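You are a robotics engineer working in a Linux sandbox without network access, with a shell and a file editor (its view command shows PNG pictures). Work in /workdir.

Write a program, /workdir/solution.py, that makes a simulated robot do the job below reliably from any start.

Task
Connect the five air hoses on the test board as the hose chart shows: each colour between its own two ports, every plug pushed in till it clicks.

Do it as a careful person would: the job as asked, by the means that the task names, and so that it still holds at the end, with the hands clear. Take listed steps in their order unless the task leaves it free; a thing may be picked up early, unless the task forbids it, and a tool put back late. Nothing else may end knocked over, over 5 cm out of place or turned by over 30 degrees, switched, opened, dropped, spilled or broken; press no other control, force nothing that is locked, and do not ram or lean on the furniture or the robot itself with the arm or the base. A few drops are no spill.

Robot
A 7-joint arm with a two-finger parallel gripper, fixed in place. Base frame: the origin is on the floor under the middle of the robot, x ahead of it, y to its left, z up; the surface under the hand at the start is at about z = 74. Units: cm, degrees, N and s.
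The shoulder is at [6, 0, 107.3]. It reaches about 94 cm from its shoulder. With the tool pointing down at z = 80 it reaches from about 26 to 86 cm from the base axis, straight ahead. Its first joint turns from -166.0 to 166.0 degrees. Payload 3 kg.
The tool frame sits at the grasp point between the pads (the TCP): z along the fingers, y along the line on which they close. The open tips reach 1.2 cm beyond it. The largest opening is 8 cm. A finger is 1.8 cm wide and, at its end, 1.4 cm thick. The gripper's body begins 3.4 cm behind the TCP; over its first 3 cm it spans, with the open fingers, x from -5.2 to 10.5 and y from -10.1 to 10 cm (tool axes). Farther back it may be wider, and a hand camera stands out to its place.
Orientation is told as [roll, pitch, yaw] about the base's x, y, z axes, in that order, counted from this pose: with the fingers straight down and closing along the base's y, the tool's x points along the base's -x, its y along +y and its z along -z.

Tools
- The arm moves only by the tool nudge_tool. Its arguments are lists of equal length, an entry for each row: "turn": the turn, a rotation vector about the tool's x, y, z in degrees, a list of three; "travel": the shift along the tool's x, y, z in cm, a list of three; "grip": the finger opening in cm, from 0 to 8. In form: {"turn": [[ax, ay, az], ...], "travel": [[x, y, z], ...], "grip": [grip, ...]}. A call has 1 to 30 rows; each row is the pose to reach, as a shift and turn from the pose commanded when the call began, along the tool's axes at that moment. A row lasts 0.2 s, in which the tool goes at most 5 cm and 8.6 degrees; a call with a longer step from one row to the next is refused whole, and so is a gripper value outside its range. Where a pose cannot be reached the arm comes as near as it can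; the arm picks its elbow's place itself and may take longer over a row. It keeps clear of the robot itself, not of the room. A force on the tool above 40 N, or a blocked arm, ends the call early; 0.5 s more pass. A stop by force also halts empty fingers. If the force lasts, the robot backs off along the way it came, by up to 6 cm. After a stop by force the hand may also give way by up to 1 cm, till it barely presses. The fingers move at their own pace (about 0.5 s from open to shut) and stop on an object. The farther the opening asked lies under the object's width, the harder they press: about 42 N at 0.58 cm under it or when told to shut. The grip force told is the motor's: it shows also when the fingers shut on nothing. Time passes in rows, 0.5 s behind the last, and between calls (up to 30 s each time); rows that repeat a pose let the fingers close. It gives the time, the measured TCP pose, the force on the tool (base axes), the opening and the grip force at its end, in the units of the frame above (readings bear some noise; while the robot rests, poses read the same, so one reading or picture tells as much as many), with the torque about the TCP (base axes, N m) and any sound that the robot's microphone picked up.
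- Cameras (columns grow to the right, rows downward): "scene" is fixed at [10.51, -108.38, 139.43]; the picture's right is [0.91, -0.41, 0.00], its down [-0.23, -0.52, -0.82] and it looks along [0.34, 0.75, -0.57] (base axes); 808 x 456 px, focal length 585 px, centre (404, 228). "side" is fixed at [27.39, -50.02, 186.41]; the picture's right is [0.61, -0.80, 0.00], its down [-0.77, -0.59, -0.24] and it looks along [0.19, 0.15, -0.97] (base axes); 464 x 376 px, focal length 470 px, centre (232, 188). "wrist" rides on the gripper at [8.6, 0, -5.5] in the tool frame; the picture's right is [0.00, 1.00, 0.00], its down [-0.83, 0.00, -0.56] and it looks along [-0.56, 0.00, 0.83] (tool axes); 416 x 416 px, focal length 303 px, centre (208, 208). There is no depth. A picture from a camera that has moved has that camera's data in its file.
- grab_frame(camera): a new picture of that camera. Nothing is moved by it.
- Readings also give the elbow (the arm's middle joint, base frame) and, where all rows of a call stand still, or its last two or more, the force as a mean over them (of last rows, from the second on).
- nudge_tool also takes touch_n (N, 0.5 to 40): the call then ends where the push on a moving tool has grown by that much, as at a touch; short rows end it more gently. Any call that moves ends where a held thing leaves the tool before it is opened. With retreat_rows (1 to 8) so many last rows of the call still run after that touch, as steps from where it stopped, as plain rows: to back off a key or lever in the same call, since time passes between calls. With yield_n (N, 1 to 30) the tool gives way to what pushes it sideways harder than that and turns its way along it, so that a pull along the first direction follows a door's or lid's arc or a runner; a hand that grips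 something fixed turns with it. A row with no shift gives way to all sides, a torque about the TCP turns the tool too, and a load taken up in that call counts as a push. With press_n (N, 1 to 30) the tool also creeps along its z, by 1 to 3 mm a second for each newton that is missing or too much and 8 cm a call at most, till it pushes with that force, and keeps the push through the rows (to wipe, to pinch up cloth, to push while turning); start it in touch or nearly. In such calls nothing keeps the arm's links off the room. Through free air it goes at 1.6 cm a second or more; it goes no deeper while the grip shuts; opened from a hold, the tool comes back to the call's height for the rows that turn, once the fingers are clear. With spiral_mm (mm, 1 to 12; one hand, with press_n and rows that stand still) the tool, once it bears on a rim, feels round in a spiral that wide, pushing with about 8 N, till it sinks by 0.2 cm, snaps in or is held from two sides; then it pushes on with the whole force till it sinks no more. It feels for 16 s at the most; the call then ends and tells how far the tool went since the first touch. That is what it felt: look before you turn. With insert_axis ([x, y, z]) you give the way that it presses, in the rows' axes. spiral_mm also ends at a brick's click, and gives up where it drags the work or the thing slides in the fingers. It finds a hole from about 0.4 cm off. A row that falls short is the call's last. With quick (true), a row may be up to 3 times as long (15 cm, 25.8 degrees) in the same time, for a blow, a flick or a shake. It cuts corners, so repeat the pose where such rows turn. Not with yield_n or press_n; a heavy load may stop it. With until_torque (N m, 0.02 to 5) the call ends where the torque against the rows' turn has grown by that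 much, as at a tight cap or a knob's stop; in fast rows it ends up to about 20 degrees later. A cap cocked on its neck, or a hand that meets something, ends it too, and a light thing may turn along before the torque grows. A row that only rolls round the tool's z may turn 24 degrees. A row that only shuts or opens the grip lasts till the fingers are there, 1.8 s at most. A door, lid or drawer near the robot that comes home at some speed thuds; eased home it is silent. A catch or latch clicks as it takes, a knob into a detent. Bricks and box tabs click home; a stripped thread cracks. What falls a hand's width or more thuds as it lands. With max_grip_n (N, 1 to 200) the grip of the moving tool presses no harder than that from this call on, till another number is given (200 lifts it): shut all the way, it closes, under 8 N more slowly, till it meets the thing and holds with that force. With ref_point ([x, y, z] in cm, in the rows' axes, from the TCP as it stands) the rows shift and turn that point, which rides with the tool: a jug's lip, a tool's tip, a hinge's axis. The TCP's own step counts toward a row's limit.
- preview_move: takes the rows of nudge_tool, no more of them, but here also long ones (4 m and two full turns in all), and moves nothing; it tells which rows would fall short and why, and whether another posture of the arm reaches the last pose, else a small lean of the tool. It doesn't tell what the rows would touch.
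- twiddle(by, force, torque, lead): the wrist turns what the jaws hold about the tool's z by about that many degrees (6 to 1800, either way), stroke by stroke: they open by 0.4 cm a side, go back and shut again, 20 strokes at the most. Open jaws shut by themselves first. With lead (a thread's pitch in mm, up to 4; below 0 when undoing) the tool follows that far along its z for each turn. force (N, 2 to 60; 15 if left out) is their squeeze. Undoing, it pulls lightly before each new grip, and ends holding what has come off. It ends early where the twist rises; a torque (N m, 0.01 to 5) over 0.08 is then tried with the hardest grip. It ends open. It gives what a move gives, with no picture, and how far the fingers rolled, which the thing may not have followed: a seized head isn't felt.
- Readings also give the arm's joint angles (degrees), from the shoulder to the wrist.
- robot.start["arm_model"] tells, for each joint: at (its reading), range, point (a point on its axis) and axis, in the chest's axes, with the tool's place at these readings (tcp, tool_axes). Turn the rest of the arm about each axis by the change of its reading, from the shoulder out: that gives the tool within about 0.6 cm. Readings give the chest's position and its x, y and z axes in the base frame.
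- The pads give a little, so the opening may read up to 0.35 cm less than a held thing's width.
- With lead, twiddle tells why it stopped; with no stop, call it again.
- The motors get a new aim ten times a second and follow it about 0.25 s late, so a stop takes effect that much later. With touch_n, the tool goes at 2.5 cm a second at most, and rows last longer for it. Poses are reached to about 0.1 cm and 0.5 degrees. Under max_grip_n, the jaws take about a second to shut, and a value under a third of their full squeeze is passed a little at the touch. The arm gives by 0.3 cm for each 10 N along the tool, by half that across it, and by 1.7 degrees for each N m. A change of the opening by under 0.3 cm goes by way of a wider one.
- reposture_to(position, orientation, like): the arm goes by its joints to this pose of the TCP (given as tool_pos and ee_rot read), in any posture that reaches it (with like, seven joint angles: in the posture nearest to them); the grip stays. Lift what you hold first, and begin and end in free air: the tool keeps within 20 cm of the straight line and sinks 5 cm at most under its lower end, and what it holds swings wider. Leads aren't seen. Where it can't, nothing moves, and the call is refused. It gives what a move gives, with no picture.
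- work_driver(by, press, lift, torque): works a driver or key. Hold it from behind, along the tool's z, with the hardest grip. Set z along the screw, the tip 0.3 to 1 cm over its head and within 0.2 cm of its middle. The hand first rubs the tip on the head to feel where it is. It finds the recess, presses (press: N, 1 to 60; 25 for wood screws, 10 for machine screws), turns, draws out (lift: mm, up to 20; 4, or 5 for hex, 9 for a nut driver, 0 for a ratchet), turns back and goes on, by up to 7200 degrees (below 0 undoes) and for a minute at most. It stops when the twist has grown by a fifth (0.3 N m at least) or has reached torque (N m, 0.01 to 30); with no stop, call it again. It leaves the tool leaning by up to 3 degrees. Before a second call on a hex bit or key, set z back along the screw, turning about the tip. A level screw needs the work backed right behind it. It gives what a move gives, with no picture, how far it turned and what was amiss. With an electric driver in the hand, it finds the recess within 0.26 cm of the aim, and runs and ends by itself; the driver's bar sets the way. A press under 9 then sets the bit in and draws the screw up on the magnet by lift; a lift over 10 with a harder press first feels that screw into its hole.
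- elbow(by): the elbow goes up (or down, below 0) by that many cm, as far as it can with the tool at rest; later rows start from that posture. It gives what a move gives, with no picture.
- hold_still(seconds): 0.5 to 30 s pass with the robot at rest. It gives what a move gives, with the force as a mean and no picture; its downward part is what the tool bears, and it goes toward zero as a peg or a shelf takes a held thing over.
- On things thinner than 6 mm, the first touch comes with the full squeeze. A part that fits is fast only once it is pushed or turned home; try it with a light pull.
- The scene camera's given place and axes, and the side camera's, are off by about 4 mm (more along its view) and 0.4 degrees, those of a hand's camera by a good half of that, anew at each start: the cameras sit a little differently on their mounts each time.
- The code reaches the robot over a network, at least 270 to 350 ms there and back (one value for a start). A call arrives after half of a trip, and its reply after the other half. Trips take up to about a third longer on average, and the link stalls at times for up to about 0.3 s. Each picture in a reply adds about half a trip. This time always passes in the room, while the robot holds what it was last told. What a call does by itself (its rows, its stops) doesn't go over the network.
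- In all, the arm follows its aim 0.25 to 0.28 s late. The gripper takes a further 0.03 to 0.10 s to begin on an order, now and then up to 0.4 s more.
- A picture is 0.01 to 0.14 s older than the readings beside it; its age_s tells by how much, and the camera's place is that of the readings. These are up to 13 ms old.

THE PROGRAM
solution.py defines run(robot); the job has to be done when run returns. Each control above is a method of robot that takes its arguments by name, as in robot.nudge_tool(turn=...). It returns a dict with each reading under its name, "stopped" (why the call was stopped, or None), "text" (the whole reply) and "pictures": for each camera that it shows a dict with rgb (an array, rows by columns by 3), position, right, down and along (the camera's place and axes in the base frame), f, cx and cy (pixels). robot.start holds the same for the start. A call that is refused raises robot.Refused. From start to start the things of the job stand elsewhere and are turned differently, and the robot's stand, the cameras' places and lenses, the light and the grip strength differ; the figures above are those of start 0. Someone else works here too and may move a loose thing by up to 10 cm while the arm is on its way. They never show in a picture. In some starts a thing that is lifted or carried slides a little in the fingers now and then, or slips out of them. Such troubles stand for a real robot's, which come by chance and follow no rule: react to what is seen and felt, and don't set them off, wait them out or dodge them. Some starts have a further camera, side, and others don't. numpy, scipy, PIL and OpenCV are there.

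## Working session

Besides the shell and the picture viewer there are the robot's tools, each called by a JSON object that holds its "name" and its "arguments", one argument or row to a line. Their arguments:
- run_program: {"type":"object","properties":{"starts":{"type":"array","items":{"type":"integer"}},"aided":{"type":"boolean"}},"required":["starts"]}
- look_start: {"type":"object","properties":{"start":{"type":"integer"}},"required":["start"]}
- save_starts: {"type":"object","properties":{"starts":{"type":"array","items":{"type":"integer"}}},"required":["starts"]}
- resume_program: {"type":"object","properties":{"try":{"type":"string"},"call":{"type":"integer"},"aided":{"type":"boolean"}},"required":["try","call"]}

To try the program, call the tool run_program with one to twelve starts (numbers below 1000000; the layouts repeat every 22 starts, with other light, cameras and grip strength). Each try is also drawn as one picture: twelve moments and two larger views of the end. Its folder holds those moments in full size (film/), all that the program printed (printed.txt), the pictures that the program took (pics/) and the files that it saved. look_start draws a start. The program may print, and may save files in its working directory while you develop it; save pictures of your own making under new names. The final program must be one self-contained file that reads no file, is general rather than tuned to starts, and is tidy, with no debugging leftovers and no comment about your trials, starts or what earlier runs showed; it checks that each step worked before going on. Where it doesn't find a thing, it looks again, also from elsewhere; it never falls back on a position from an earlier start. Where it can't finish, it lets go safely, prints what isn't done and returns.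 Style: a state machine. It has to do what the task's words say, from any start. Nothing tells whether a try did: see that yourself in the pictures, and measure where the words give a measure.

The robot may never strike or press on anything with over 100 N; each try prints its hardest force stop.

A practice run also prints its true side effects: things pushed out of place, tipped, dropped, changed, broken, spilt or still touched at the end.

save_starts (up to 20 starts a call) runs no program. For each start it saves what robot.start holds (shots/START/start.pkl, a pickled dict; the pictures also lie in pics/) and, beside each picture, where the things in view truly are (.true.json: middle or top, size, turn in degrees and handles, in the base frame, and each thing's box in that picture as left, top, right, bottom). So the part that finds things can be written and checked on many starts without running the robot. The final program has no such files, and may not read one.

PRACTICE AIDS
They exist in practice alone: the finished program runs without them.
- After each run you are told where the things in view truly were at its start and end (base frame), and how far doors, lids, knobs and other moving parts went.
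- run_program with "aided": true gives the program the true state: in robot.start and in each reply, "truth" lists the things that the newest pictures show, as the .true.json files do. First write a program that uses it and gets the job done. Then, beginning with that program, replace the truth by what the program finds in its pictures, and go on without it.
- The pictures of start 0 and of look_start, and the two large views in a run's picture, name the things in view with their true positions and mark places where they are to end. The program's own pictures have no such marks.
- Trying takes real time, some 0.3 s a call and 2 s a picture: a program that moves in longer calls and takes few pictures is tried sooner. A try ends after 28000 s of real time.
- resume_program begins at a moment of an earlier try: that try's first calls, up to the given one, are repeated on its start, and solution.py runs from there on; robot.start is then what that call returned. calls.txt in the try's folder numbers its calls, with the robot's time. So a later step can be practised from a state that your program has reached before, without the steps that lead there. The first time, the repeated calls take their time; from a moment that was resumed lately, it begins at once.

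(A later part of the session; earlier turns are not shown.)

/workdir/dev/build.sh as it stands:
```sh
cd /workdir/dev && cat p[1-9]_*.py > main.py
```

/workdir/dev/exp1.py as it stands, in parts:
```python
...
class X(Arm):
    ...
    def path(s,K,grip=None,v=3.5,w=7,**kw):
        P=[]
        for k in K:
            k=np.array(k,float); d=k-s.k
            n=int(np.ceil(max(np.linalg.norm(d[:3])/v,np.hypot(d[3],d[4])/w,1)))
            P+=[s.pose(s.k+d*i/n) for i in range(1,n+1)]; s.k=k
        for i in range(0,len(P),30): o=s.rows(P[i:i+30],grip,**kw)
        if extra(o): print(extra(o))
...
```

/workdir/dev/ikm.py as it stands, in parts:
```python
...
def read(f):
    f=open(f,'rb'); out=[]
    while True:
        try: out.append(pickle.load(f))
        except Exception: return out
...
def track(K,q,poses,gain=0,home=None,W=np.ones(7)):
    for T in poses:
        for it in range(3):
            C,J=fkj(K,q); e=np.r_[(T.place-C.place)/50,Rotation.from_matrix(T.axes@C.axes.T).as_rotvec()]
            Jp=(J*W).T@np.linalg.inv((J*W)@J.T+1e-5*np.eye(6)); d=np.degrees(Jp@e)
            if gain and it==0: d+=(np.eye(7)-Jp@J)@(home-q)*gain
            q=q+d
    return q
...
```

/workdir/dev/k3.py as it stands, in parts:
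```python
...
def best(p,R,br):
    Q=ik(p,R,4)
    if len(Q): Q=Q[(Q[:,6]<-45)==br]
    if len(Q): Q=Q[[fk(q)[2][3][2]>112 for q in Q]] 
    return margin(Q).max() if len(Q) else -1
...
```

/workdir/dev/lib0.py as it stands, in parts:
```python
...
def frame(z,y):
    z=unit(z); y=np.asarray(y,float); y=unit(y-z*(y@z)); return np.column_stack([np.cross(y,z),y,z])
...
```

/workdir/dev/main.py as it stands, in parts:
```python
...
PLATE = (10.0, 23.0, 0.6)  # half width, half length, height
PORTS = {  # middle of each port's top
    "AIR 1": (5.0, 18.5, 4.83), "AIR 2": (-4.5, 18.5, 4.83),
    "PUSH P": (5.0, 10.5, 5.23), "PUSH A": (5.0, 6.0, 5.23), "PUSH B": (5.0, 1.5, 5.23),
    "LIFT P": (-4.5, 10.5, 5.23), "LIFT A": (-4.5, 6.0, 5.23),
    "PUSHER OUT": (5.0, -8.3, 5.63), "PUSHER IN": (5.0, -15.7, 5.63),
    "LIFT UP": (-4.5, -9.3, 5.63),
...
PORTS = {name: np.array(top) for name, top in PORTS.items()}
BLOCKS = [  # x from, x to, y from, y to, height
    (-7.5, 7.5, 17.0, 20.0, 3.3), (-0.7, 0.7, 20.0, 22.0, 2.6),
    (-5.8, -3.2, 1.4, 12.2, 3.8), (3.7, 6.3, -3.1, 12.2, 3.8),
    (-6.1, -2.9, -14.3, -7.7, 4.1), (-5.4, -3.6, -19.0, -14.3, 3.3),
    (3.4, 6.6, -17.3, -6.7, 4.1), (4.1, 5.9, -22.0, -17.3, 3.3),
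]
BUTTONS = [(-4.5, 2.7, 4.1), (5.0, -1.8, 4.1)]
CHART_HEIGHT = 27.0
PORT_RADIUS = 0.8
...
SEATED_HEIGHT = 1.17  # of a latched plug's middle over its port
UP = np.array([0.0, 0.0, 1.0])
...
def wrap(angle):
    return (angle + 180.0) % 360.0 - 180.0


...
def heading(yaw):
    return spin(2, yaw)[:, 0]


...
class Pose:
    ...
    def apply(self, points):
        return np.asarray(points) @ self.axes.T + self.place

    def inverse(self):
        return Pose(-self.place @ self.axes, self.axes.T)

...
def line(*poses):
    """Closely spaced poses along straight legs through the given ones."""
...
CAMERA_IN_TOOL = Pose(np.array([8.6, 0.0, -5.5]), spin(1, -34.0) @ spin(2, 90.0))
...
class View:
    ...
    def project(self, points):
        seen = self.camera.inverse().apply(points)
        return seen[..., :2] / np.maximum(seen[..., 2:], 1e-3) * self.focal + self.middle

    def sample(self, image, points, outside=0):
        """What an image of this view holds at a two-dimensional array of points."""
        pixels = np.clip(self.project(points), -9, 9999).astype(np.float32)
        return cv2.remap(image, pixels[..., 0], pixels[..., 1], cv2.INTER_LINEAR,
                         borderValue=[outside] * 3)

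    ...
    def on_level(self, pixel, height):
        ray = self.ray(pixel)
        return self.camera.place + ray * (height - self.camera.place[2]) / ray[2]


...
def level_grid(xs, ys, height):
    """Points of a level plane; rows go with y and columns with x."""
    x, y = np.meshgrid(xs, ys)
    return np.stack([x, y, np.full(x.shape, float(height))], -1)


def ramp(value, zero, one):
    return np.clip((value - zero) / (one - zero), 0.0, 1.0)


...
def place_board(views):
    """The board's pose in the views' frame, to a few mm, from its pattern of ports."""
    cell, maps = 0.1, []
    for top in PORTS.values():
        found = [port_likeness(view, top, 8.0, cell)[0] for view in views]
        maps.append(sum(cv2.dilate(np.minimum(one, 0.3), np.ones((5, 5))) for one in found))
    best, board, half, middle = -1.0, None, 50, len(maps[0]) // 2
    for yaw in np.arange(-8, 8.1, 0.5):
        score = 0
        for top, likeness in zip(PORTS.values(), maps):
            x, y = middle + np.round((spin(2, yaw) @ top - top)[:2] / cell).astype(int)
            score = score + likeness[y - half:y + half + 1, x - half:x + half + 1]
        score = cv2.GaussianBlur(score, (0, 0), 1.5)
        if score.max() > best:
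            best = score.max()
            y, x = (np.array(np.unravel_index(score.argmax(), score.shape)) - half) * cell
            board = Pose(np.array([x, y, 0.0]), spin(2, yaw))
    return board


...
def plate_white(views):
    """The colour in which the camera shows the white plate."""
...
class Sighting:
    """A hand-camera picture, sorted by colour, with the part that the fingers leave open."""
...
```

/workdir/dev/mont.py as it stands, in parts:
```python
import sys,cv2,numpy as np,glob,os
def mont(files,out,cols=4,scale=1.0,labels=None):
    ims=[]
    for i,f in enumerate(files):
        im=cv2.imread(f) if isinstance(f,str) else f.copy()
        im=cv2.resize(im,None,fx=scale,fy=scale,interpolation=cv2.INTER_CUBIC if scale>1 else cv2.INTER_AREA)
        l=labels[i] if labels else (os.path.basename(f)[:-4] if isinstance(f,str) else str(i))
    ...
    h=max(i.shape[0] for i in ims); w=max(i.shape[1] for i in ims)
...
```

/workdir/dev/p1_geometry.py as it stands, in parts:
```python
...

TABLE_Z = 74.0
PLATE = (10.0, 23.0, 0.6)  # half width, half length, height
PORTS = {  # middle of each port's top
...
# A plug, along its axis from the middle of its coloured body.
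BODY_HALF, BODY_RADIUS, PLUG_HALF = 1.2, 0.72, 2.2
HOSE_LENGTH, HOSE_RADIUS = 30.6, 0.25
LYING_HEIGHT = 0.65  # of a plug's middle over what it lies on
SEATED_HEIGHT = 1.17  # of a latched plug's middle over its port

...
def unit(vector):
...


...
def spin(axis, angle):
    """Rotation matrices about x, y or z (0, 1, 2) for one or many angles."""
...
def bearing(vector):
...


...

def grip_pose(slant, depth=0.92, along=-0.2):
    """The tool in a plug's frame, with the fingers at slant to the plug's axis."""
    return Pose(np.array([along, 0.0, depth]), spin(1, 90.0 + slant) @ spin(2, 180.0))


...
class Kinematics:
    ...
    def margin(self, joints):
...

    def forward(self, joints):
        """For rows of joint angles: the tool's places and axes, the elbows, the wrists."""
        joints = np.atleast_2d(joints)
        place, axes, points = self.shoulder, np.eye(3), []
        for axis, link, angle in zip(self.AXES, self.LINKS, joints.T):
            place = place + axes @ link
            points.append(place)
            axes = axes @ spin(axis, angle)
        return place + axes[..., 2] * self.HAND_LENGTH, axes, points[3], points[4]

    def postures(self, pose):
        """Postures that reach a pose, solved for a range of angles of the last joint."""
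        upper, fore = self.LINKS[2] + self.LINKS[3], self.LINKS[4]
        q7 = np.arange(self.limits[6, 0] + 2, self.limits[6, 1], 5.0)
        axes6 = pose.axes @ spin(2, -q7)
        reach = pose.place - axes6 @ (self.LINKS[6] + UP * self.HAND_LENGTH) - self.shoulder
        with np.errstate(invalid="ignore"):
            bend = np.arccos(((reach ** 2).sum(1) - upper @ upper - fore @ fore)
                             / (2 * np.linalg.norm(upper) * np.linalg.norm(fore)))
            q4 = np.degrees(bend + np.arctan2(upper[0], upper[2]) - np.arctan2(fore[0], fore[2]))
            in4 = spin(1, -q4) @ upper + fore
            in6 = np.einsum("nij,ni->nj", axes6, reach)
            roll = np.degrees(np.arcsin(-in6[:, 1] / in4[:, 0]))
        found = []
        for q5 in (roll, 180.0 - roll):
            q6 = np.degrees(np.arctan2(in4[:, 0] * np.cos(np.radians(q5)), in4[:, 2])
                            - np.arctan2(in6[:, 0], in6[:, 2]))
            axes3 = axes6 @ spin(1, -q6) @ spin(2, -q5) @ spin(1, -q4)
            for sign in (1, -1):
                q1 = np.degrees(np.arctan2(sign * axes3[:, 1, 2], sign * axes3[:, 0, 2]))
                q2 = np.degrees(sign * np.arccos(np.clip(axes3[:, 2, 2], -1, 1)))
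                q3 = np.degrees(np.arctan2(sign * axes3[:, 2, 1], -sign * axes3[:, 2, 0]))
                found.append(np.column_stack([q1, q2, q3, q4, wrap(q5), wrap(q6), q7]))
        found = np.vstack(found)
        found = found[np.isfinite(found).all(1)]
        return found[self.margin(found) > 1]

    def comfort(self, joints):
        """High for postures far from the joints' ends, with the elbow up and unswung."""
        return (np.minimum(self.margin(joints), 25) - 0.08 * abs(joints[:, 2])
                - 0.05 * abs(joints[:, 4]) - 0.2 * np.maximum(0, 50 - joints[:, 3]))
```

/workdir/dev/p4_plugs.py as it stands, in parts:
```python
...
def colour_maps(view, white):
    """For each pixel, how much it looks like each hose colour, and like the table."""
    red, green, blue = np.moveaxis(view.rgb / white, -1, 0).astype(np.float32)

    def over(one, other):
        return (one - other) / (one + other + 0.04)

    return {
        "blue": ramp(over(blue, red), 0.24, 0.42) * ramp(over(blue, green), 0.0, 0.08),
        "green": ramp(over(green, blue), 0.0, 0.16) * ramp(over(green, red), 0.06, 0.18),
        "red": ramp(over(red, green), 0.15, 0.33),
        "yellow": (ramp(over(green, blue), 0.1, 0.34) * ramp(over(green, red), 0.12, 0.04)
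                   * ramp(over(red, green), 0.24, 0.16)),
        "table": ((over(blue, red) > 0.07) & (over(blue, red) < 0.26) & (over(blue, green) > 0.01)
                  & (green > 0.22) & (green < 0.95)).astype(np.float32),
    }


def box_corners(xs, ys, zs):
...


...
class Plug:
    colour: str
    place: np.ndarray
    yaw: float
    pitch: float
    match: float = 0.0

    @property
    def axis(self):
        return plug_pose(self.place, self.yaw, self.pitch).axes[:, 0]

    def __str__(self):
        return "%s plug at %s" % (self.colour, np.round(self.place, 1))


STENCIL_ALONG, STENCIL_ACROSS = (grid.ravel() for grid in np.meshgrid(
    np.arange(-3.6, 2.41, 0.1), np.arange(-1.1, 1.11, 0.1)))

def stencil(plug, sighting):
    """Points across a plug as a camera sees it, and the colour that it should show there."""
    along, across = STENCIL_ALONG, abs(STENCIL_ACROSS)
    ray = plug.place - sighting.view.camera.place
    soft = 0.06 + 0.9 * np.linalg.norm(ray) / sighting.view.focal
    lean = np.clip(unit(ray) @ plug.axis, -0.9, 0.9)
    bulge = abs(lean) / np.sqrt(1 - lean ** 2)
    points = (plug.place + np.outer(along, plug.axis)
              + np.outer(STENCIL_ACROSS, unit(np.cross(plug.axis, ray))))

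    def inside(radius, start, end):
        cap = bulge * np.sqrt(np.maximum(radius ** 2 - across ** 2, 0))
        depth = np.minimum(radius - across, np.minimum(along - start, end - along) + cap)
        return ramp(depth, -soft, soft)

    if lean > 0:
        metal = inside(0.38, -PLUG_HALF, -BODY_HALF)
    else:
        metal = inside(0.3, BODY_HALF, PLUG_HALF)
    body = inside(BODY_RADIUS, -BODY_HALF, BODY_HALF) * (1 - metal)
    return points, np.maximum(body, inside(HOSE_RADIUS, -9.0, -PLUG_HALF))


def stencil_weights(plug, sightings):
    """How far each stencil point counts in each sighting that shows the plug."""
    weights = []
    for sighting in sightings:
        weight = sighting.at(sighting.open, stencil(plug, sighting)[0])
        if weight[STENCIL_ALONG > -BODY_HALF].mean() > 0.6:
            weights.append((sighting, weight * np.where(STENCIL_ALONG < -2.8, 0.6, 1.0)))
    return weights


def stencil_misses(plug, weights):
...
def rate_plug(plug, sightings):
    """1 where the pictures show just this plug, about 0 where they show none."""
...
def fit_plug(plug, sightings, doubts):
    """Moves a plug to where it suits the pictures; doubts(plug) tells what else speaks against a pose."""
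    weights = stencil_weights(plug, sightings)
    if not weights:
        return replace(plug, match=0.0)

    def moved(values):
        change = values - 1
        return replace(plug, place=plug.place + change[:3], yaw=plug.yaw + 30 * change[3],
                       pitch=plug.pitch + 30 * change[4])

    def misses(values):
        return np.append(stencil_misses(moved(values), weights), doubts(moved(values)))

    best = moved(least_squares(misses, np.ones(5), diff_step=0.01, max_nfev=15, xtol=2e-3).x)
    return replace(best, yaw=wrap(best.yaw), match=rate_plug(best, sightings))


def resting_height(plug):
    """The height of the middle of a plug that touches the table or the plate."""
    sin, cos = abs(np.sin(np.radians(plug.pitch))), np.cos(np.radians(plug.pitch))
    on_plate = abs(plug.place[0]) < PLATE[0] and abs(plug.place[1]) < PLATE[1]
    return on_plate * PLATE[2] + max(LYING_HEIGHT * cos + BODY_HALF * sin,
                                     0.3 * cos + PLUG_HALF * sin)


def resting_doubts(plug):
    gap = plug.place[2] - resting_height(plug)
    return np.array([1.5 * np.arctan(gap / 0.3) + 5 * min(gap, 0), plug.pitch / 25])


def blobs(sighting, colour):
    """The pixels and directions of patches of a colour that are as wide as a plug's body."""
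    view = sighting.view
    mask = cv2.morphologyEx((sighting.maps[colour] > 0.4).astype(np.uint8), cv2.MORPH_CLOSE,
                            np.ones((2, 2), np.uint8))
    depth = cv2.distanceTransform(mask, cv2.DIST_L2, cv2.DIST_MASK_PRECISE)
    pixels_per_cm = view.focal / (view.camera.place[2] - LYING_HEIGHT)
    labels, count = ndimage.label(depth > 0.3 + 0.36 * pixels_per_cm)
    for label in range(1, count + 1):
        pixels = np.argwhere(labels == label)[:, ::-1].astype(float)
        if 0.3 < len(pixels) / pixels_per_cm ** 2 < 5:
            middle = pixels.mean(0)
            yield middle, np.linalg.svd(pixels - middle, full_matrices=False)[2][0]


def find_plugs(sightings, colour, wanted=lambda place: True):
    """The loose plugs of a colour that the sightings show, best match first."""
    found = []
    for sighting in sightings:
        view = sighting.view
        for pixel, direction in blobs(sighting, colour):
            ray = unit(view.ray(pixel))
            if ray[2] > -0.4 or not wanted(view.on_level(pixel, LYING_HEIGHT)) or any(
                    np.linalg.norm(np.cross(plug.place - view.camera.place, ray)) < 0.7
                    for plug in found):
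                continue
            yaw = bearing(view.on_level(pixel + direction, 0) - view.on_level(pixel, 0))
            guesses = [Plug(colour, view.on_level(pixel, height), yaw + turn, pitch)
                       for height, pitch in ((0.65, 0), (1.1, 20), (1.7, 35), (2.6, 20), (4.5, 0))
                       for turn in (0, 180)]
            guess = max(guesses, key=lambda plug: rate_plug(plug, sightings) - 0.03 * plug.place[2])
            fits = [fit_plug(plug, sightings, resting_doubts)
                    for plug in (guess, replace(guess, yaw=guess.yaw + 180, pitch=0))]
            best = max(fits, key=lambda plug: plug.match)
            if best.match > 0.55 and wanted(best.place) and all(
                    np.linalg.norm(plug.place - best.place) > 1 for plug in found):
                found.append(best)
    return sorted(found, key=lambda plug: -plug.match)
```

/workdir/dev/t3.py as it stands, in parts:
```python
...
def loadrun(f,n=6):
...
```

View /workdir/v/a.png

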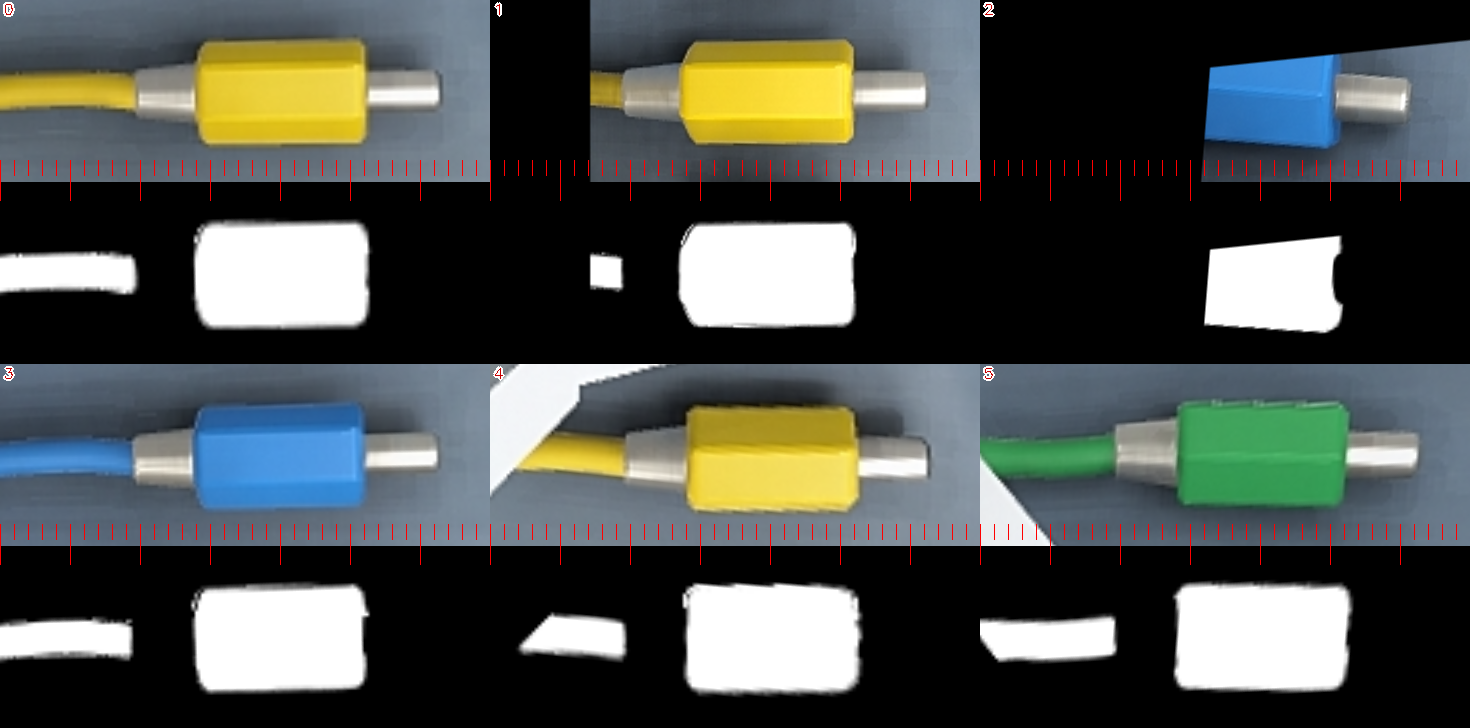

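```bash
cd /workdir/dev && python3 - <<'E'
import re
s=open('p1_geometry.py').read()
s=s.replace("BODY_HALF, BODY_RADIUS, PLUG_HALF = 1.2, 0.72, 2.2","BODY_HALF, BODY_RADIUS, TIP, FERRULE = 1.2, 0.72, 2.3, 2.1")
s=s.replace("SEATED_HEIGHT = 1.17","SEATED_HEIGHT = 1.27").replace("depth=0.92, along=-0.2","depth=0.92, along=-0.45")
s=s[:s.index("    def comfort(")]+'''    def track(self, joints, path):
        """The postures that the arm's controller goes through along a path, for rows of
        starting postures, and for each the least room that its joints have on the way."""
        history, room = [], self.margin(joints)
        for pose in path:
            before = joints
            for _ in range(2):
                place, axes, points, directions = self.chain(joints)
                turn = Rotation.from_matrix(pose.axes @ axes.swapaxes(1, 2)).as_rotvec()
                error = np.hstack([(pose.place - place) / 50, turn])
                rates = np.concatenate([np.cross(directions, place[:, None] - points) / 50,
                                        directions], 2)
                weights = np.linalg.solve(rates.swapaxes(1, 2) @ rates + 1e-4 * np.eye(6),
                                          error[..., None])
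                joints = joints + np.degrees(rates @ weights)[..., 0]
            haste = abs(joints - before).max(1)
            room = np.minimum.reduce([room, self.margin(joints), 2 * (25 - haste),
                                      joints[:, 3] - 35, 30 - 1000 * abs(error).max(1)])
            history.append(joints)
        return np.array(history), room


'''
a=s.index("    def forward("); b=s.index("    def postures(")
s=s[:a]+'''    def chain(self, joints):
        """For rows of joint angles: the tool's places and axes, the joints' places and axes."""
        place, axes = np.tile(self.shoulder, (len(joints), 1)), np.eye(3)
        points, directions = [], []
        for axis, link, angle in zip(self.AXES, self.LINKS, joints.T):
            place = place + axes @ link
            axes = axes @ spin(axis, angle)
            points.append(place)
            directions.append(axes[..., axis])
        tool = place + axes[..., 2] * self.HAND_LENGTH
        return tool, axes, np.stack(points, 1), np.stack(directions, 1)

'''+s[b:]
open('p1_geometry.py','w').write(s)
s=open('p4_plugs.py').read()
s=s.replace("inside(0.38, -PLUG_HALF, -BODY_HALF)","inside(0.38, -FERRULE, -BODY_HALF)").replace("inside(0.3, BODY_HALF, PLUG_HALF)","inside(0.3, BODY_HALF, TIP)").replace("-9.0, -PLUG_HALF","-9.0, -FERRULE").replace("PLUG_HALF * sin","TIP * sin")
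s=s.replace("    match: float = 0.0\n","    swell: float = 0.0  # by so many pixels its colour spreads past its outline\n    match: float = 0.0\n")
s=s.replace("""    soft = 0.06 + 0.9 * np.linalg.norm(ray) / sighting.view.focal
""","""    pixel = np.linalg.norm(ray) / sighting.view.focal
    soft = 0.06 + 0.9 * pixel
""").replace("return ramp(depth, -soft, soft)","return ramp(depth + plug.swell * pixel, -soft, soft)")
s=s.replace("pitch=plug.pitch + 30 * change[4])","pitch=plug.pitch + 30 * change[4], swell=plug.swell + 5 * change[5])")
s=s.replace("""        return np.append(stencil_misses(moved(values), weights), doubts(moved(values)))""","""        guess = moved(values)
        return np.concatenate([stencil_misses(guess, weights), doubts(guess), [guess.swell]])""").replace("np.ones(5), diff_step","np.ones(6), diff_step")
s=s.replace("plug.pitch / 25])","\n                     np.arctan(plug.pitch / 10) + min(plug.pitch, 0) / 5])").replace("5 * min(gap, 0), \n","5 * min(gap, 0),\n")
s=s.replace('"""The pixels and directions of patches','"""The middles of patches')
s=s.replace("""            middle = pixels.mean(0)
            yield middle, np.linalg.svd(pixels - middle, full_matrices=False)[2][0]""","""            yield pixels.mean(0)""").replace("for pixel, direction in blobs","for pixel in blobs")
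a=s.index("            yaw = bearing(view.on_level(pixel + direction"); b=s.index("            if best.match > 0.55")
s=s[:a]+'''            best = plug_along_ray(sighting, pixel, colour, sightings)
'''+s[b:]
s=s.replace("def find_plugs(",'''def plug_along_ray(sighting, pixel, colour, sightings):
    """The loose plug that best explains a patch of colour in one of the sightings."""
    def on_ray(height, yaw, pitch):
        return Plug(colour, sighting.view.on_level(pixel, height), yaw, pitch)

    yaw = max(range(0, 360, 15), key=lambda yaw: rate_plug(on_ray(0.8, yaw, 0), [sighting]))
    fits = []
    for turn in (0, 180):
        guesses = [on_ray(height, yaw + turn, pitch) for height, pitch in
                   ((0.65, 0), (1.1, 20), (1.7, 30), (2.4, 50), (3.2, 10), (4.5, 0), (6.0, 10))]
        guess = max(guesses, key=lambda plug: rate_plug(plug, sightings) - 0.02 * plug.place[2])
        fits.append(fit_plug(guess, sightings, resting_doubts))
    return max(fits, key=lambda plug: plug.match)


def find_plugs(''')
open('p4_plugs.py','w').write(s)
E
sh build.sh; python3 t4.py | awk '{ if (NF<4) print; else { n=NF; if ($(n-1)>7 || $(n-1)<-7 || $(n-2)>5 || $(n-2)<-5 || $n<0.9) print; c++ } } END {print c}'
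```

```text
013_start10/
   green [32.1 -6.3  1.9] err [ 5.61 -0.08  1.26] -77 25 30 0.88
   green [23.4  5.8  0.8] err [-0.    0.08  0.19] 73 -1 8 0.84
   yellow [14.4 31.6  1.3] err [ 0.11 -0.08  0.74] -47 32 15 0.69
1.257887363433838
013_start11/
   blue [15.  -8.1  0.7] err [-0.02 -0.14  0.1 ] 90 0 9 0.91
   green [24.8  7.6  0.7] err [-0.05  0.06  0.12] 96 5 0 0.82
   yellow [13.6 33.6  2. ] err [-0.03 -0.29  1.37] -43 40 49 0.6
1.207118034362793
013_start16/
   yellow [30.4 -4.1  3.8] err [ 6.88 -5.24  3.22] -82 16 8 0.93
1.197845220565796
013_start19/
   blue [12.1 -1.4  0.9] err [-0.03  0.01  0.05] -27 -3 4 0.84
   blue [26.8 -1.3  0.6] err [-0.11  0.19  0.01] -86 1 6 0.77
   green [20.8  4.2  0.9] err [-0.16  0.02  0.31] 141 27 10 0.66
   red [15.6 -0.3  0.7] err [-0.08 -0.15  0.12] 87 0 3 0.87
1.747452735900879
013_start2/r
   green [32.3  8.7  2.1] err [3.18 0.61 1.33] -103 -55 3 0.87
1.519209623336792
013_start3/r
1.2460589408874512
63
```

```bash
cd /workdir/dev && cat > t5.py <<'E'
from t3 import *
import main
of=main.fit_plug
def fp(p,S,d):
    r=of(p,S,d); print('   guess',p.place.round(1),round(p.yaw),p.pitch,round(rate_plug(p,S),2),'->',r.place.round(1),round(r.yaw),round(r.pitch),round(r.swell,2),round(r.match,2),[round(rate_plug(r,[s]),2) for s in S]); return r
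main.fit_plug=fp
for s,c in ((10,'green'),(10,'yellow'),(19,'green')):
    L,R,V,board,m,info=loadrun(f'/workdir/runs/013_start{s}/rec.pkl'); w=plate_white(V); S=[Sighting(v,w,8) for v in V]
    print(s,c); find_plugs(S[3:],c,lambda p:p[0]<28 and abs(p[1])<52)
E
python3 t5.py
```

```text
10 green
   guess [23.2  5.6  0.6] 270 0 0.57 -> [23.3  5.7  0.5] -89 -4 -0.63 0.64 [0.8, 0.59, 0.6]
   guess [23.2  5.6  0.6] 450 0 0.57 -> [23.4  5.8  0.8] 73 8 -0.51 0.84 [0.0, 0.86, 0.83]
10 yellow
   guess [21.1 -2.1  0.6] 285 0 0.68 -> [21.4 -2.2  0.6] -78 0 -0.07 0.96 [0.95, 0.97, 0.95]
   guess [21.1 -2.1  0.6] 465 0 0.64 -> [21.4 -2.2  0.7] 102 -5 -0.56 0.85 [0.86, 0.85, 0.85]
   guess [14.1 31.5  1.1] 345 20 0.57 -> [14.4 31.6  1.3] -47 15 -1.05 0.69 [0.0, 0.8, 0.59]
   guess [14.  31.8  0.6] 525 0 0.43 -> [14.4 31.7  0.8] 132 -2 -0.96 0.59 [0.0, 0.0, 0.59]
19 green
   guess [20.5  4.3  0.6] 0 0 0.49 -> [20.8  4.2  1. ] -37 -6 -0.9 0.63 [0.0, 0.62, 0.64]
   guess [20.5  4.3  0.6] 180 0 0.48 -> [20.8  4.2  0.9] 141 10 -0.76 0.66 [0.0, 0.67, 0.66]
   guess [10.2 36.8  1.1] 0 20 0.46 -> [10.1 36.6  0.9] -12 12 -1.28 0.36 [0.0, 0.0, 0.36]
   guess [10.2 36.8  1.1] 180 20 0.46 -> [10.2 36.4  0.8] -172 -7 -1.82 0.21 [0.0, 0.0, 0.21]
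   guess [ 9.9 36.9  0.6] 105 0 0.84 -> [10.  37.   0.7] 99 -2 -0.1 0.96 [0.0, 0.0, 0.96]
   guess [ 9.9 36.9  0.6] 285 0 0.72 -> [10.1 37.1  0.9] -82 13 -0.54 0.85 [0.0, 0.0, 0.85]
```

```bash
cd /workdir/dev && python3 - <<'E'
s=open('p4_plugs.py').read()
s=s.replace("np.arange(-3.6, 2.41, 0.1), np.arange(-1.1, 1.11, 0.1)","np.arange(-3.6, 3.61, 0.1), np.arange(-1.1, 1.11, 0.1)")
s=s.replace("weight[STENCIL_ALONG > -BODY_HALF].mean() > 0.6","weight[abs(STENCIL_ALONG) < BODY_HALF].mean() > 0.6").replace("np.where(STENCIL_ALONG < -2.8, 0.6, 1.0)","np.where(abs(STENCIL_ALONG) > 2.8, 0.7, 1.0)")
s=s.replace("""        if 0.3 < len(pixels) / pixels_per_cm ** 2 < 5:
            yield pixels.mean(0)""","""        column, row = pixels.mean(0).astype(int)
        if 0.3 < len(pixels) / pixels_per_cm ** 2 < 5 and room[row, column] > pixels_per_cm:
            yield pixels.mean(0)""").replace("""    pixels_per_cm = view.focal""","""    room = cv2.distanceTransform(np.pad(sighting.open, 1).astype(np.uint8), cv2.DIST_L2, 3)
    pixels_per_cm = view.focal""")
open('p4_plugs.py','w').write(s)
E
cat > p5_room.py <<'E'
# ------------------------------------------------- what the hand must not hit


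def box_points(xs, ys, zs, spacing=1.0):
    """Points all over the faces of a box."""
    marks = [np.linspace(low, high, int(np.ceil((high - low) / spacing)) + 1)
             for low, high in (xs, ys, zs)]
    points = box_corners(*marks)
    return points[((points == points.min(0)) | (points == points.max(0))).any(1)]


def hand_points():
    """Points on the hand and the wrist, without the fingers, in the tool's frame."""
    camera = Pose(np.array([9.5, 0.0, -6.8]), CAMERA_IN_TOOL.axes)
    barrel = [radius * heading(angle) + UP * z for angle in range(0, 360, 20)
              for radius, z in ((4.5, -10.5), (4.5, -13), (5, -16), (5.5, -20), (5.5, -26))]
    return np.vstack([
        box_points((-2.1, 2.1), (-10.1, 10.1), (-9.0, -3.4), 1.1),
        box_points((-3.2, 3.2), (-5.0, 5.0), (-10.0, -5.5), 1.3),
        box_points((-5.2, -2.1), (-2.5, 2.5), (-9.0, -4.6), 1.3),
        box_points((3.2, 8.5), (-0.6, 0.6), (-10.5, -7.5), 1.2),
        camera.apply(box_points(*[(-1.2, 1.2)] * 3, 0.8)),
        box_points((-2.5, 2.5), (-8.8, 8.8), (-13.5, -11.0), 2.5), barrel])


def finger_points(opening):
    """Points on the fingers, in the tool's frame."""
    points = box_points((-0.9, 0.9), (0.0, 1.4), (-3.4, 1.2), 0.6)
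    points[:, 1] = opening / 2 + points[:, 1] * (1 + ramp(points[:, 2], -0.9, -3.4))
    return np.vstack([points, points * [1, -1, 1]])


class Room:
    """Maps of the table top: how high things stand, and where hoses lie."""

    CELL = 0.25
    XS, YS = np.arange(-32, 64, CELL), np.arange(-68, 68, CELL)
    GROUND = level_grid(XS, YS, 0.2)
    HAND = hand_points()

    def __init__(self):
        x, y = self.GROUND[..., 0], self.GROUND[..., 1]
        self.board = PLATE[2] * self.within(-PLATE[0], PLATE[0], -PLATE[1], PLATE[1], 0.15)
        for *sides, height in BLOCKS:
            self.board = np.maximum(self.board, height * self.within(*sides, 0.5))
        for top in PORTS.values():
            self.board = np.maximum(self.board, top[2] * self.around(top, PORT_RADIUS + 0.1))
        for top in BUTTONS:
            self.board = np.maximum(self.board, (top[2] + 0.3) * self.around(top, 1.2))
        self.beyond = (x > PLATE[0] + 12) | (abs(y) > 48)
        self.bare = np.zeros(x.shape, bool)  # where the table has been seen
        self.tall = np.zeros(x.shape, bool)
        self.clutter = {}  # for each colour, where hoses lie
        self.set_standing([])

    def within(self, x0, x1, y0, y1, border=0.0):
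        return np.outer((self.YS >= y0 - border) & (self.YS <= y1 + border),
                        (self.XS >= x0 - border) & (self.XS <= x1 + border))

    def around(self, place, radius):
        return np.hypot(self.XS - place[0], self.YS[:, None] - place[1]) <= radius

    def widened(self, cells, border):
        return cv2.distanceTransform(np.uint8(~cells), cv2.DIST_L2, 5) * self.CELL <= border

    def at(self, grid, points):
        cells = np.rint((np.asarray(points)[..., :2] - [self.XS[0], self.YS[0]]) / self.CELL)
        cells = np.clip(cells.astype(int), 0, [len(self.XS) - 1, len(self.YS) - 1])
        return grid[cells[..., 1], cells[..., 0]]

    def set_standing(self, ports):
        """Takes in which ports hold a plug."""
        self.standing = list(ports)
        self.heights = np.maximum(self.board, CHART_HEIGHT * self.widened(self.tall, 1.0))
        for name in ports:
            top = PORTS[name][2] + SEATED_HEIGHT + FERRULE + 0.3
            self.heights = np.maximum(self.heights, top * self.around(PORTS[name], 1.3))
        self.arm_heights = ndimage.maximum_filter(self.heights, int(11 / self.CELL))

    def take_in(self, sightings):
        """Marks the chart and other tall things where no sighting shows the table."""
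        bare, covered = np.zeros_like(self.bare), np.zeros_like(self.bare)
        for sighting in sightings:
            seen = sighting.view.sample(sighting.open, self.GROUND) > 0.9
            table = sighting.view.sample(sighting.maps["table"], self.GROUND) > 0.5
            blocked = self.widened(~self.widened(~(seen & ~table), 1.5), 1.5)
            bare |= seen & table
            covered |= blocked
        self.bare = bare | (self.bare & ~covered)
        cores = ~self.widened(self.bare, 1.5)
        labels, count = ndimage.label(self.widened(cores, 1.5) & self.beyond)
        self.tall = labels > 0
        self.set_standing(self.standing)
        for sighting in sightings:
            height, width = sighting.open.shape
            rays = np.dstack([(np.mgrid[:height, :width][::-1].transpose(1, 2, 0)
                               - sighting.view.middle) / sighting.view.focal,
                              np.ones((height, width))]) @ sighting.view.camera.axes.T
            eye = sighting.view.camera.place
            ground = eye + rays * (eye[2] / np.maximum(-rays[..., 2:], 0.05))
            sighting.open *= ~self.at(~self.widened(~self.tall, 1.0), ground)

    def clearance(self, path, opening):
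        """The least height of the hand and of its fingers over anything, along a path."""
        fingers = finger_points(opening)
        gaps = []
        for points, spare in ((self.HAND, 0.4), (fingers, 0.0)):
            points = np.array([pose.apply(points) for pose in path])
            gaps.append((points[..., 2] - self.at(self.heights, points)).min() - spare)
        return min(gaps)

    def arm_clearance(self, joints):
        """For joint places (..., 7, 3), the least height of the forearm's surface over anything."""
        elbows, wrists = joints[..., 3, :], joints[..., 4, :]
        points = np.stack([wrists + share * (elbows - wrists) for share in (0, 0.25, 0.5, 1)])
        return (points[..., 2] - 7.0 - self.at(self.arm_heights, points)).min(0)


E
sh build.sh; cat > t6.py <<'E'
from t3 import *
from mont import mont
ims=[]
for f in sorted(glob.glob('/workdir/runs/013*/rec.pkl')):
    L,R,V,board,m,info=loadrun(f); w=plate_white(V); S=[Sighting(v,w,8) for v in V]
    T={tuple(t['centre']):t for o in R for t in o['truth'] if 'plug' in t['name']}
    t0=time.time(); room=Room(); room.take_in(S); print(f[14:26],time.time()-t0,len(room.HAND))
    im=np.dstack([room.bare*80,np.minimum(room.heights*30,255),room.tall*255]).astype('u1')
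    for c in ('blue','green','red','yellow'):
        for p in find_plugs(S[3:],c):
            t=min(T.values(),key=lambda t:np.linalg.norm(board.inverse().apply(t['centre'])-p.place))
            e=p.place+.1*p.axis-board.inverse().apply(t['centre'])
            dy=round(wrap(2*(p.yaw+bearing(board.axes[:,0])-t['yaw']-90))/2)
            if abs(e).max()>.3 or abs(dy)>5 or p.match<.9: print('  ',c,p.place.round(1),'err',e.round(2),round(p.yaw),dy,round(p.pitch),round(p.match,2))
            px=lambda q:(int((q[0]+32)*4),int((q[1]+68)*4))
            cv2.circle(im,px(p.place),4,(255,255,255),-1); cv2.line(im,px(p.place),px(p.place-8*p.axis),(255,255,255))
    for o in R:
        for t in o['truth']:
            if 'chart' in t['name']:
                C=board.inverse().apply(t['centre']+np.array([[-21,-9.65,0],[21,-9.65,0],[21,9.65,0],[-21,9.65,0]])@spin(2,t['yaw']).T); cv2.polylines(im,[np.array([px(q) for q in C])],True,(255,0,0))
    ims.append(im[::-1])
mont(ims,'../v/a.png',6,.8)
E
python3 t6.py
```

```text
013_start10/ 0.20842313766479492 946
013_start11/ 0.16248583793640137 946
   blue [ 15.2 -42.6   0.7] err [0.   0.06 0.11] -92 -1 -1 0.9
   blue [43.4  0.4  3.1] err [17.13  5.68  2.45] -39 57 13 0.61
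013_start16/ 0.16917777061462402 946
   blue [  7.5 -41.9   0.9] err [-0.12  0.33  0.28] -103 -2 4 0.92
013_start19/ 0.16740942001342773 946
   blue [26.8 -1.4  0.6] err [-0.06  0.06 -0.03] -85 2 5 0.7
   red [15.6 -0.3  0.7] err [-0.07 -0.05  0.11] 87 0 3 0.86
013_start2/r 0.15927410125732422 946
   blue [45.3 19.1  3.2] err [16.1  10.98  2.49] -148 80 -7 0.68
013_start3/r 0.15364575386047363 946
   blue [45.1  9.8  3.8] err [18.4   4.9   3.16] 177 85 34 0.81
   blue [12.9 -1.   0.8] err [-0.11 -0.19  0.23] -119 -30 7 0.61
```

View /workdir/v/a.png

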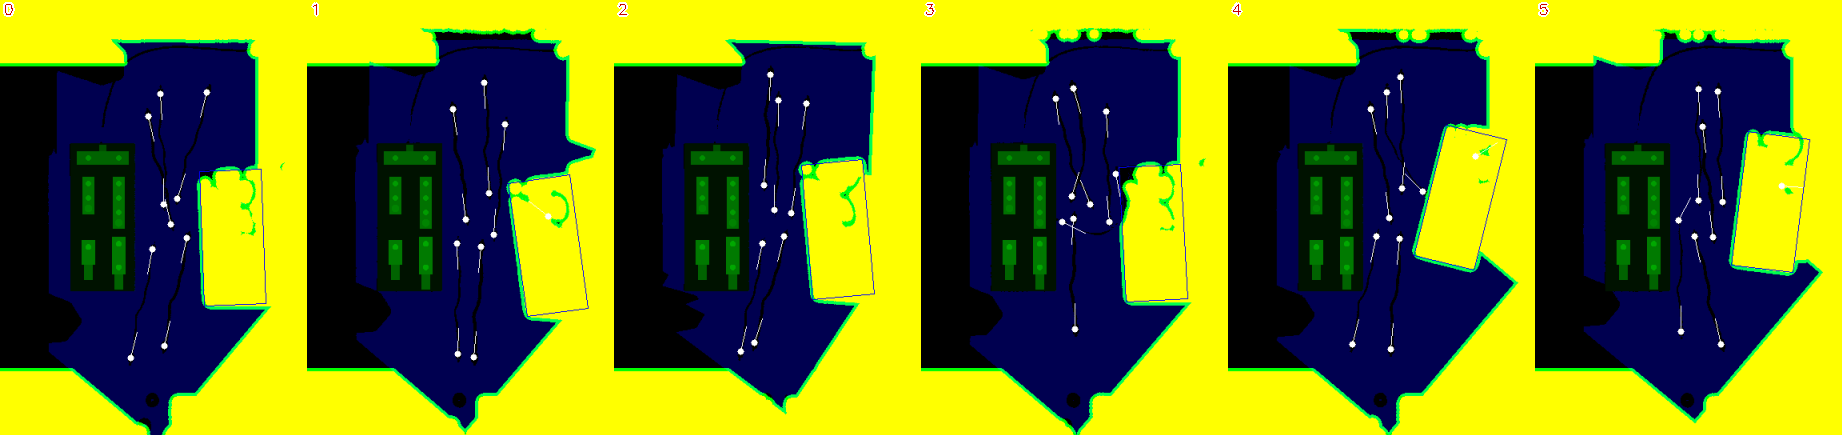

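```bash
cd /workdir/dev && python3 - <<'E'
s=open('p4_plugs.py').read()
s=s.replace('''        "table": ((over(blue, red) > 0.07) & (over(blue, red) < 0.26) & (over(blue, green) > 0.01)
                  & (green > 0.22) & (green < 0.95)).astype(np.float32),
''','''        "table": cv2.morphologyEx(np.float32(table), cv2.MORPH_OPEN, np.ones((4, 4))),
''').replace('''    return {
        "blue"''','''    table = ((over(blue, red) > 0.07) & (over(blue, red) < 0.26) & (over(blue, green) > 0.01)
             & (green > 0.22) & (green < 0.95))
    return {
        "blue"''').replace("np.ones((4, 4))","np.ones((5, 5))")
a=s.index("def plug_along_ray"); b=s.index("def find_plugs")
s=s[:a]+'''def plug_along_ray(sighting, pixel, colour, sightings):
    """The loose plug that best explains a patch of colour in one of the sightings."""
    def on_ray(height, yaw, pitch):
        return Plug(colour, sighting.view.on_level(pixel, height), yaw, pitch)

    fits = []
    for _ in range(2):
        yaw = max(range(0, 360, 12), key=lambda yaw: rate_plug(on_ray(0.8, yaw, 0), [sighting]))
        for turn in (0, 180):
            guesses = [on_ray(height, yaw + turn, pitch) for height, pitch in (
                (0.65, 0), (1.1, 20), (1.7, 30), (2.4, 50), (3.2, 10), (4.5, 0), (6.0, 10))]
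            guess = max(guesses, key=lambda plug: rate_plug(plug, sightings) - plug.place[2] / 50)
            fits.append(fit_plug(guess, sightings, resting_doubts))
        best = max(fits, key=lambda plug: plug.match)
        if not 0.3 < best.match < 0.9:
            break
        pixel = sighting.view.project(best.place)
    return best


'''+s[b:]
a=s.index("def find_plugs")
s=s[:a]+'''def find_plugs(sightings, colour, wanted=lambda place: True):
    """The loose plugs of a colour that the sightings show, best match first."""
    fits = []
    for sighting in sightings:
        eye = sighting.view.camera.place
        for pixel in blobs(sighting, colour):
            ray = unit(sighting.view.ray(pixel))
            known = any(np.linalg.norm(np.cross(plug.place - eye, ray)) < 0.7 and plug.match > 0.88
                        for plug in fits)
            if ray[2] < -0.4 and not known and wanted(sighting.view.on_level(pixel, LYING_HEIGHT)):
                fits.append(plug_along_ray(sighting, pixel, colour, sightings))
    found = []
    for plug in sorted(fits, key=lambda plug: -plug.match):
        if plug.match > 0.6 and wanted(plug.place) and all(
                np.linalg.norm(plug.place - other.place) > 1.1 for other in found):
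            found.append(plug)
    return found


'''
open('p4_plugs.py','w').write(s)
s=open('p5_room.py').read()
a=s.index("    def take_in"); b=s.index("    def clearance")
s=s[:a]+'''    def bulky(self, cells):
        """The cells that belong to patches wider than hoses."""
        return self.widened(~self.widened(~cells, 1.6), 2.4) & cells

    def take_in(self, sightings):
        """Marks the chart and other tall things: there, no sighting shows the table."""
        bare, covered = np.zeros_like(self.bare), np.zeros_like(self.bare)
        for sighting in sightings:
            seen = sighting.view.sample(sighting.open, self.GROUND) > 0.9
            table = sighting.view.sample(sighting.maps["table"], self.GROUND) > 0.5
            bare |= seen & table
            covered |= self.bulky(seen & ~table)
        self.bare = bare | (self.bare & ~covered)
        self.covered = (self.covered | covered) & ~self.bare
        self.tall = self.bulky(~self.bare) & self.beyond
        labels, count = ndimage.label(self.bulky(self.covered & self.within(22, 64, -48, 48)))
        if count:
            chart = labels == np.bincount(labels[labels > 0]).argmax()
            hull = cv2.convexHull(np.argwhere(chart)[:, ::-1].astype(np.int32))
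            self.tall |= cv2.fillConvexPoly(np.zeros(chart.shape, np.uint8), hull, 1) > 0
        self.set_standing(self.standing)

    def blank_out(self, sighting):
        """Hides the tall things in a sighting, for the chart shows hoses too."""
        view, (height, width) = sighting.view, sighting.open.shape
        pixels = level_grid(np.arange(width) - view.middle[0], np.arange(height) - view.middle[1],
                            view.focal)
        rays = pixels / view.focal @ view.camera.axes.T
        ground = view.camera.place * 1 + rays * view.camera.place[2] / np.maximum(-rays[..., 2:], 0.05)
        sighting.open *= self.at(self.widened(~self.tall, 1.0), ground)

    def note_hoses(self, sightings):
        """Marks where hoses lie, as far as the sightings show the table top."""
        for colour in HOSE_COLOURS:
            shown, seen = np.zeros((2,) + self.bare.shape)
            for sighting in sightings:
                visible = sighting.view.sample(sighting.open, self.GROUND) > 0.9
                shown += visible & (sighting.view.sample(sighting.maps[colour], self.GROUND) > 0.3)
                seen += visible
            self.hoses[colour] = np.where(seen > 0, shown > 0.55 * seen, self.hoses[colour])

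'''+s[b:]
s=s.replace("view.camera.place * 1 +","view.camera.place +")
s=s.replace("""        self.tall = np.zeros(x.shape, bool)
        self.clutter = {}  # for each colour, where hoses lie
""","""        self.covered = np.zeros(x.shape, bool)  # where only something else has
        self.tall = np.zeros(x.shape, bool)
        self.hoses = {colour: np.zeros(x.shape, bool) for colour in HOSE_COLOURS}
""")
open('p5_room.py','w').write(s)
s=open('p1_geometry.py').read()
s=s.replace("TABLE_Z = 74.0\n",'HOSE_COLOURS = ("blue", "green", "yellow", "red")\nTABLE_Z = 74.0\n')
open('p1_geometry.py','w').write(s)
s=open('t6.py').read()
s=s.replace("room.take_in(S);","room.take_in(S); [room.blank_out(x) for x in S]; room.note_hoses(S[3:]);").replace("np.minimum(room.heights*30,255)","np.minimum(room.heights*30+255*sum(room.hoses.values()),255)")
open('t6.py','w').write(s)
E
sh build.sh; python3 t6.py
```

```text
013_start10/ 0.4699704647064209 946
013_start11/ 0.3303990364074707 946
   blue [ 15.2 -42.6   0.7] err [0.   0.07 0.1 ] -91 -1 0 0.9
013_start16/ 0.381974458694458 946
   blue [  7.5 -41.9   0.9] err [-0.12  0.35  0.31] -103 -2 5 0.92
013_start19/ 0.3355391025543213 946
   blue [26.8 -1.3  0.6] err [-0.08  0.09 -0.03] -85 2 8 0.7
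   red [15.6 -0.3  0.9] err [-0.07 -0.07  0.28] 87 0 17 0.86
013_start2/r 0.5737195014953613 946
013_start3/r 0.3407111167907715 946
   blue [12.9 -1.1  0.7] err [-0.02 -0.08  0.11] 91 0 5 0.9
```

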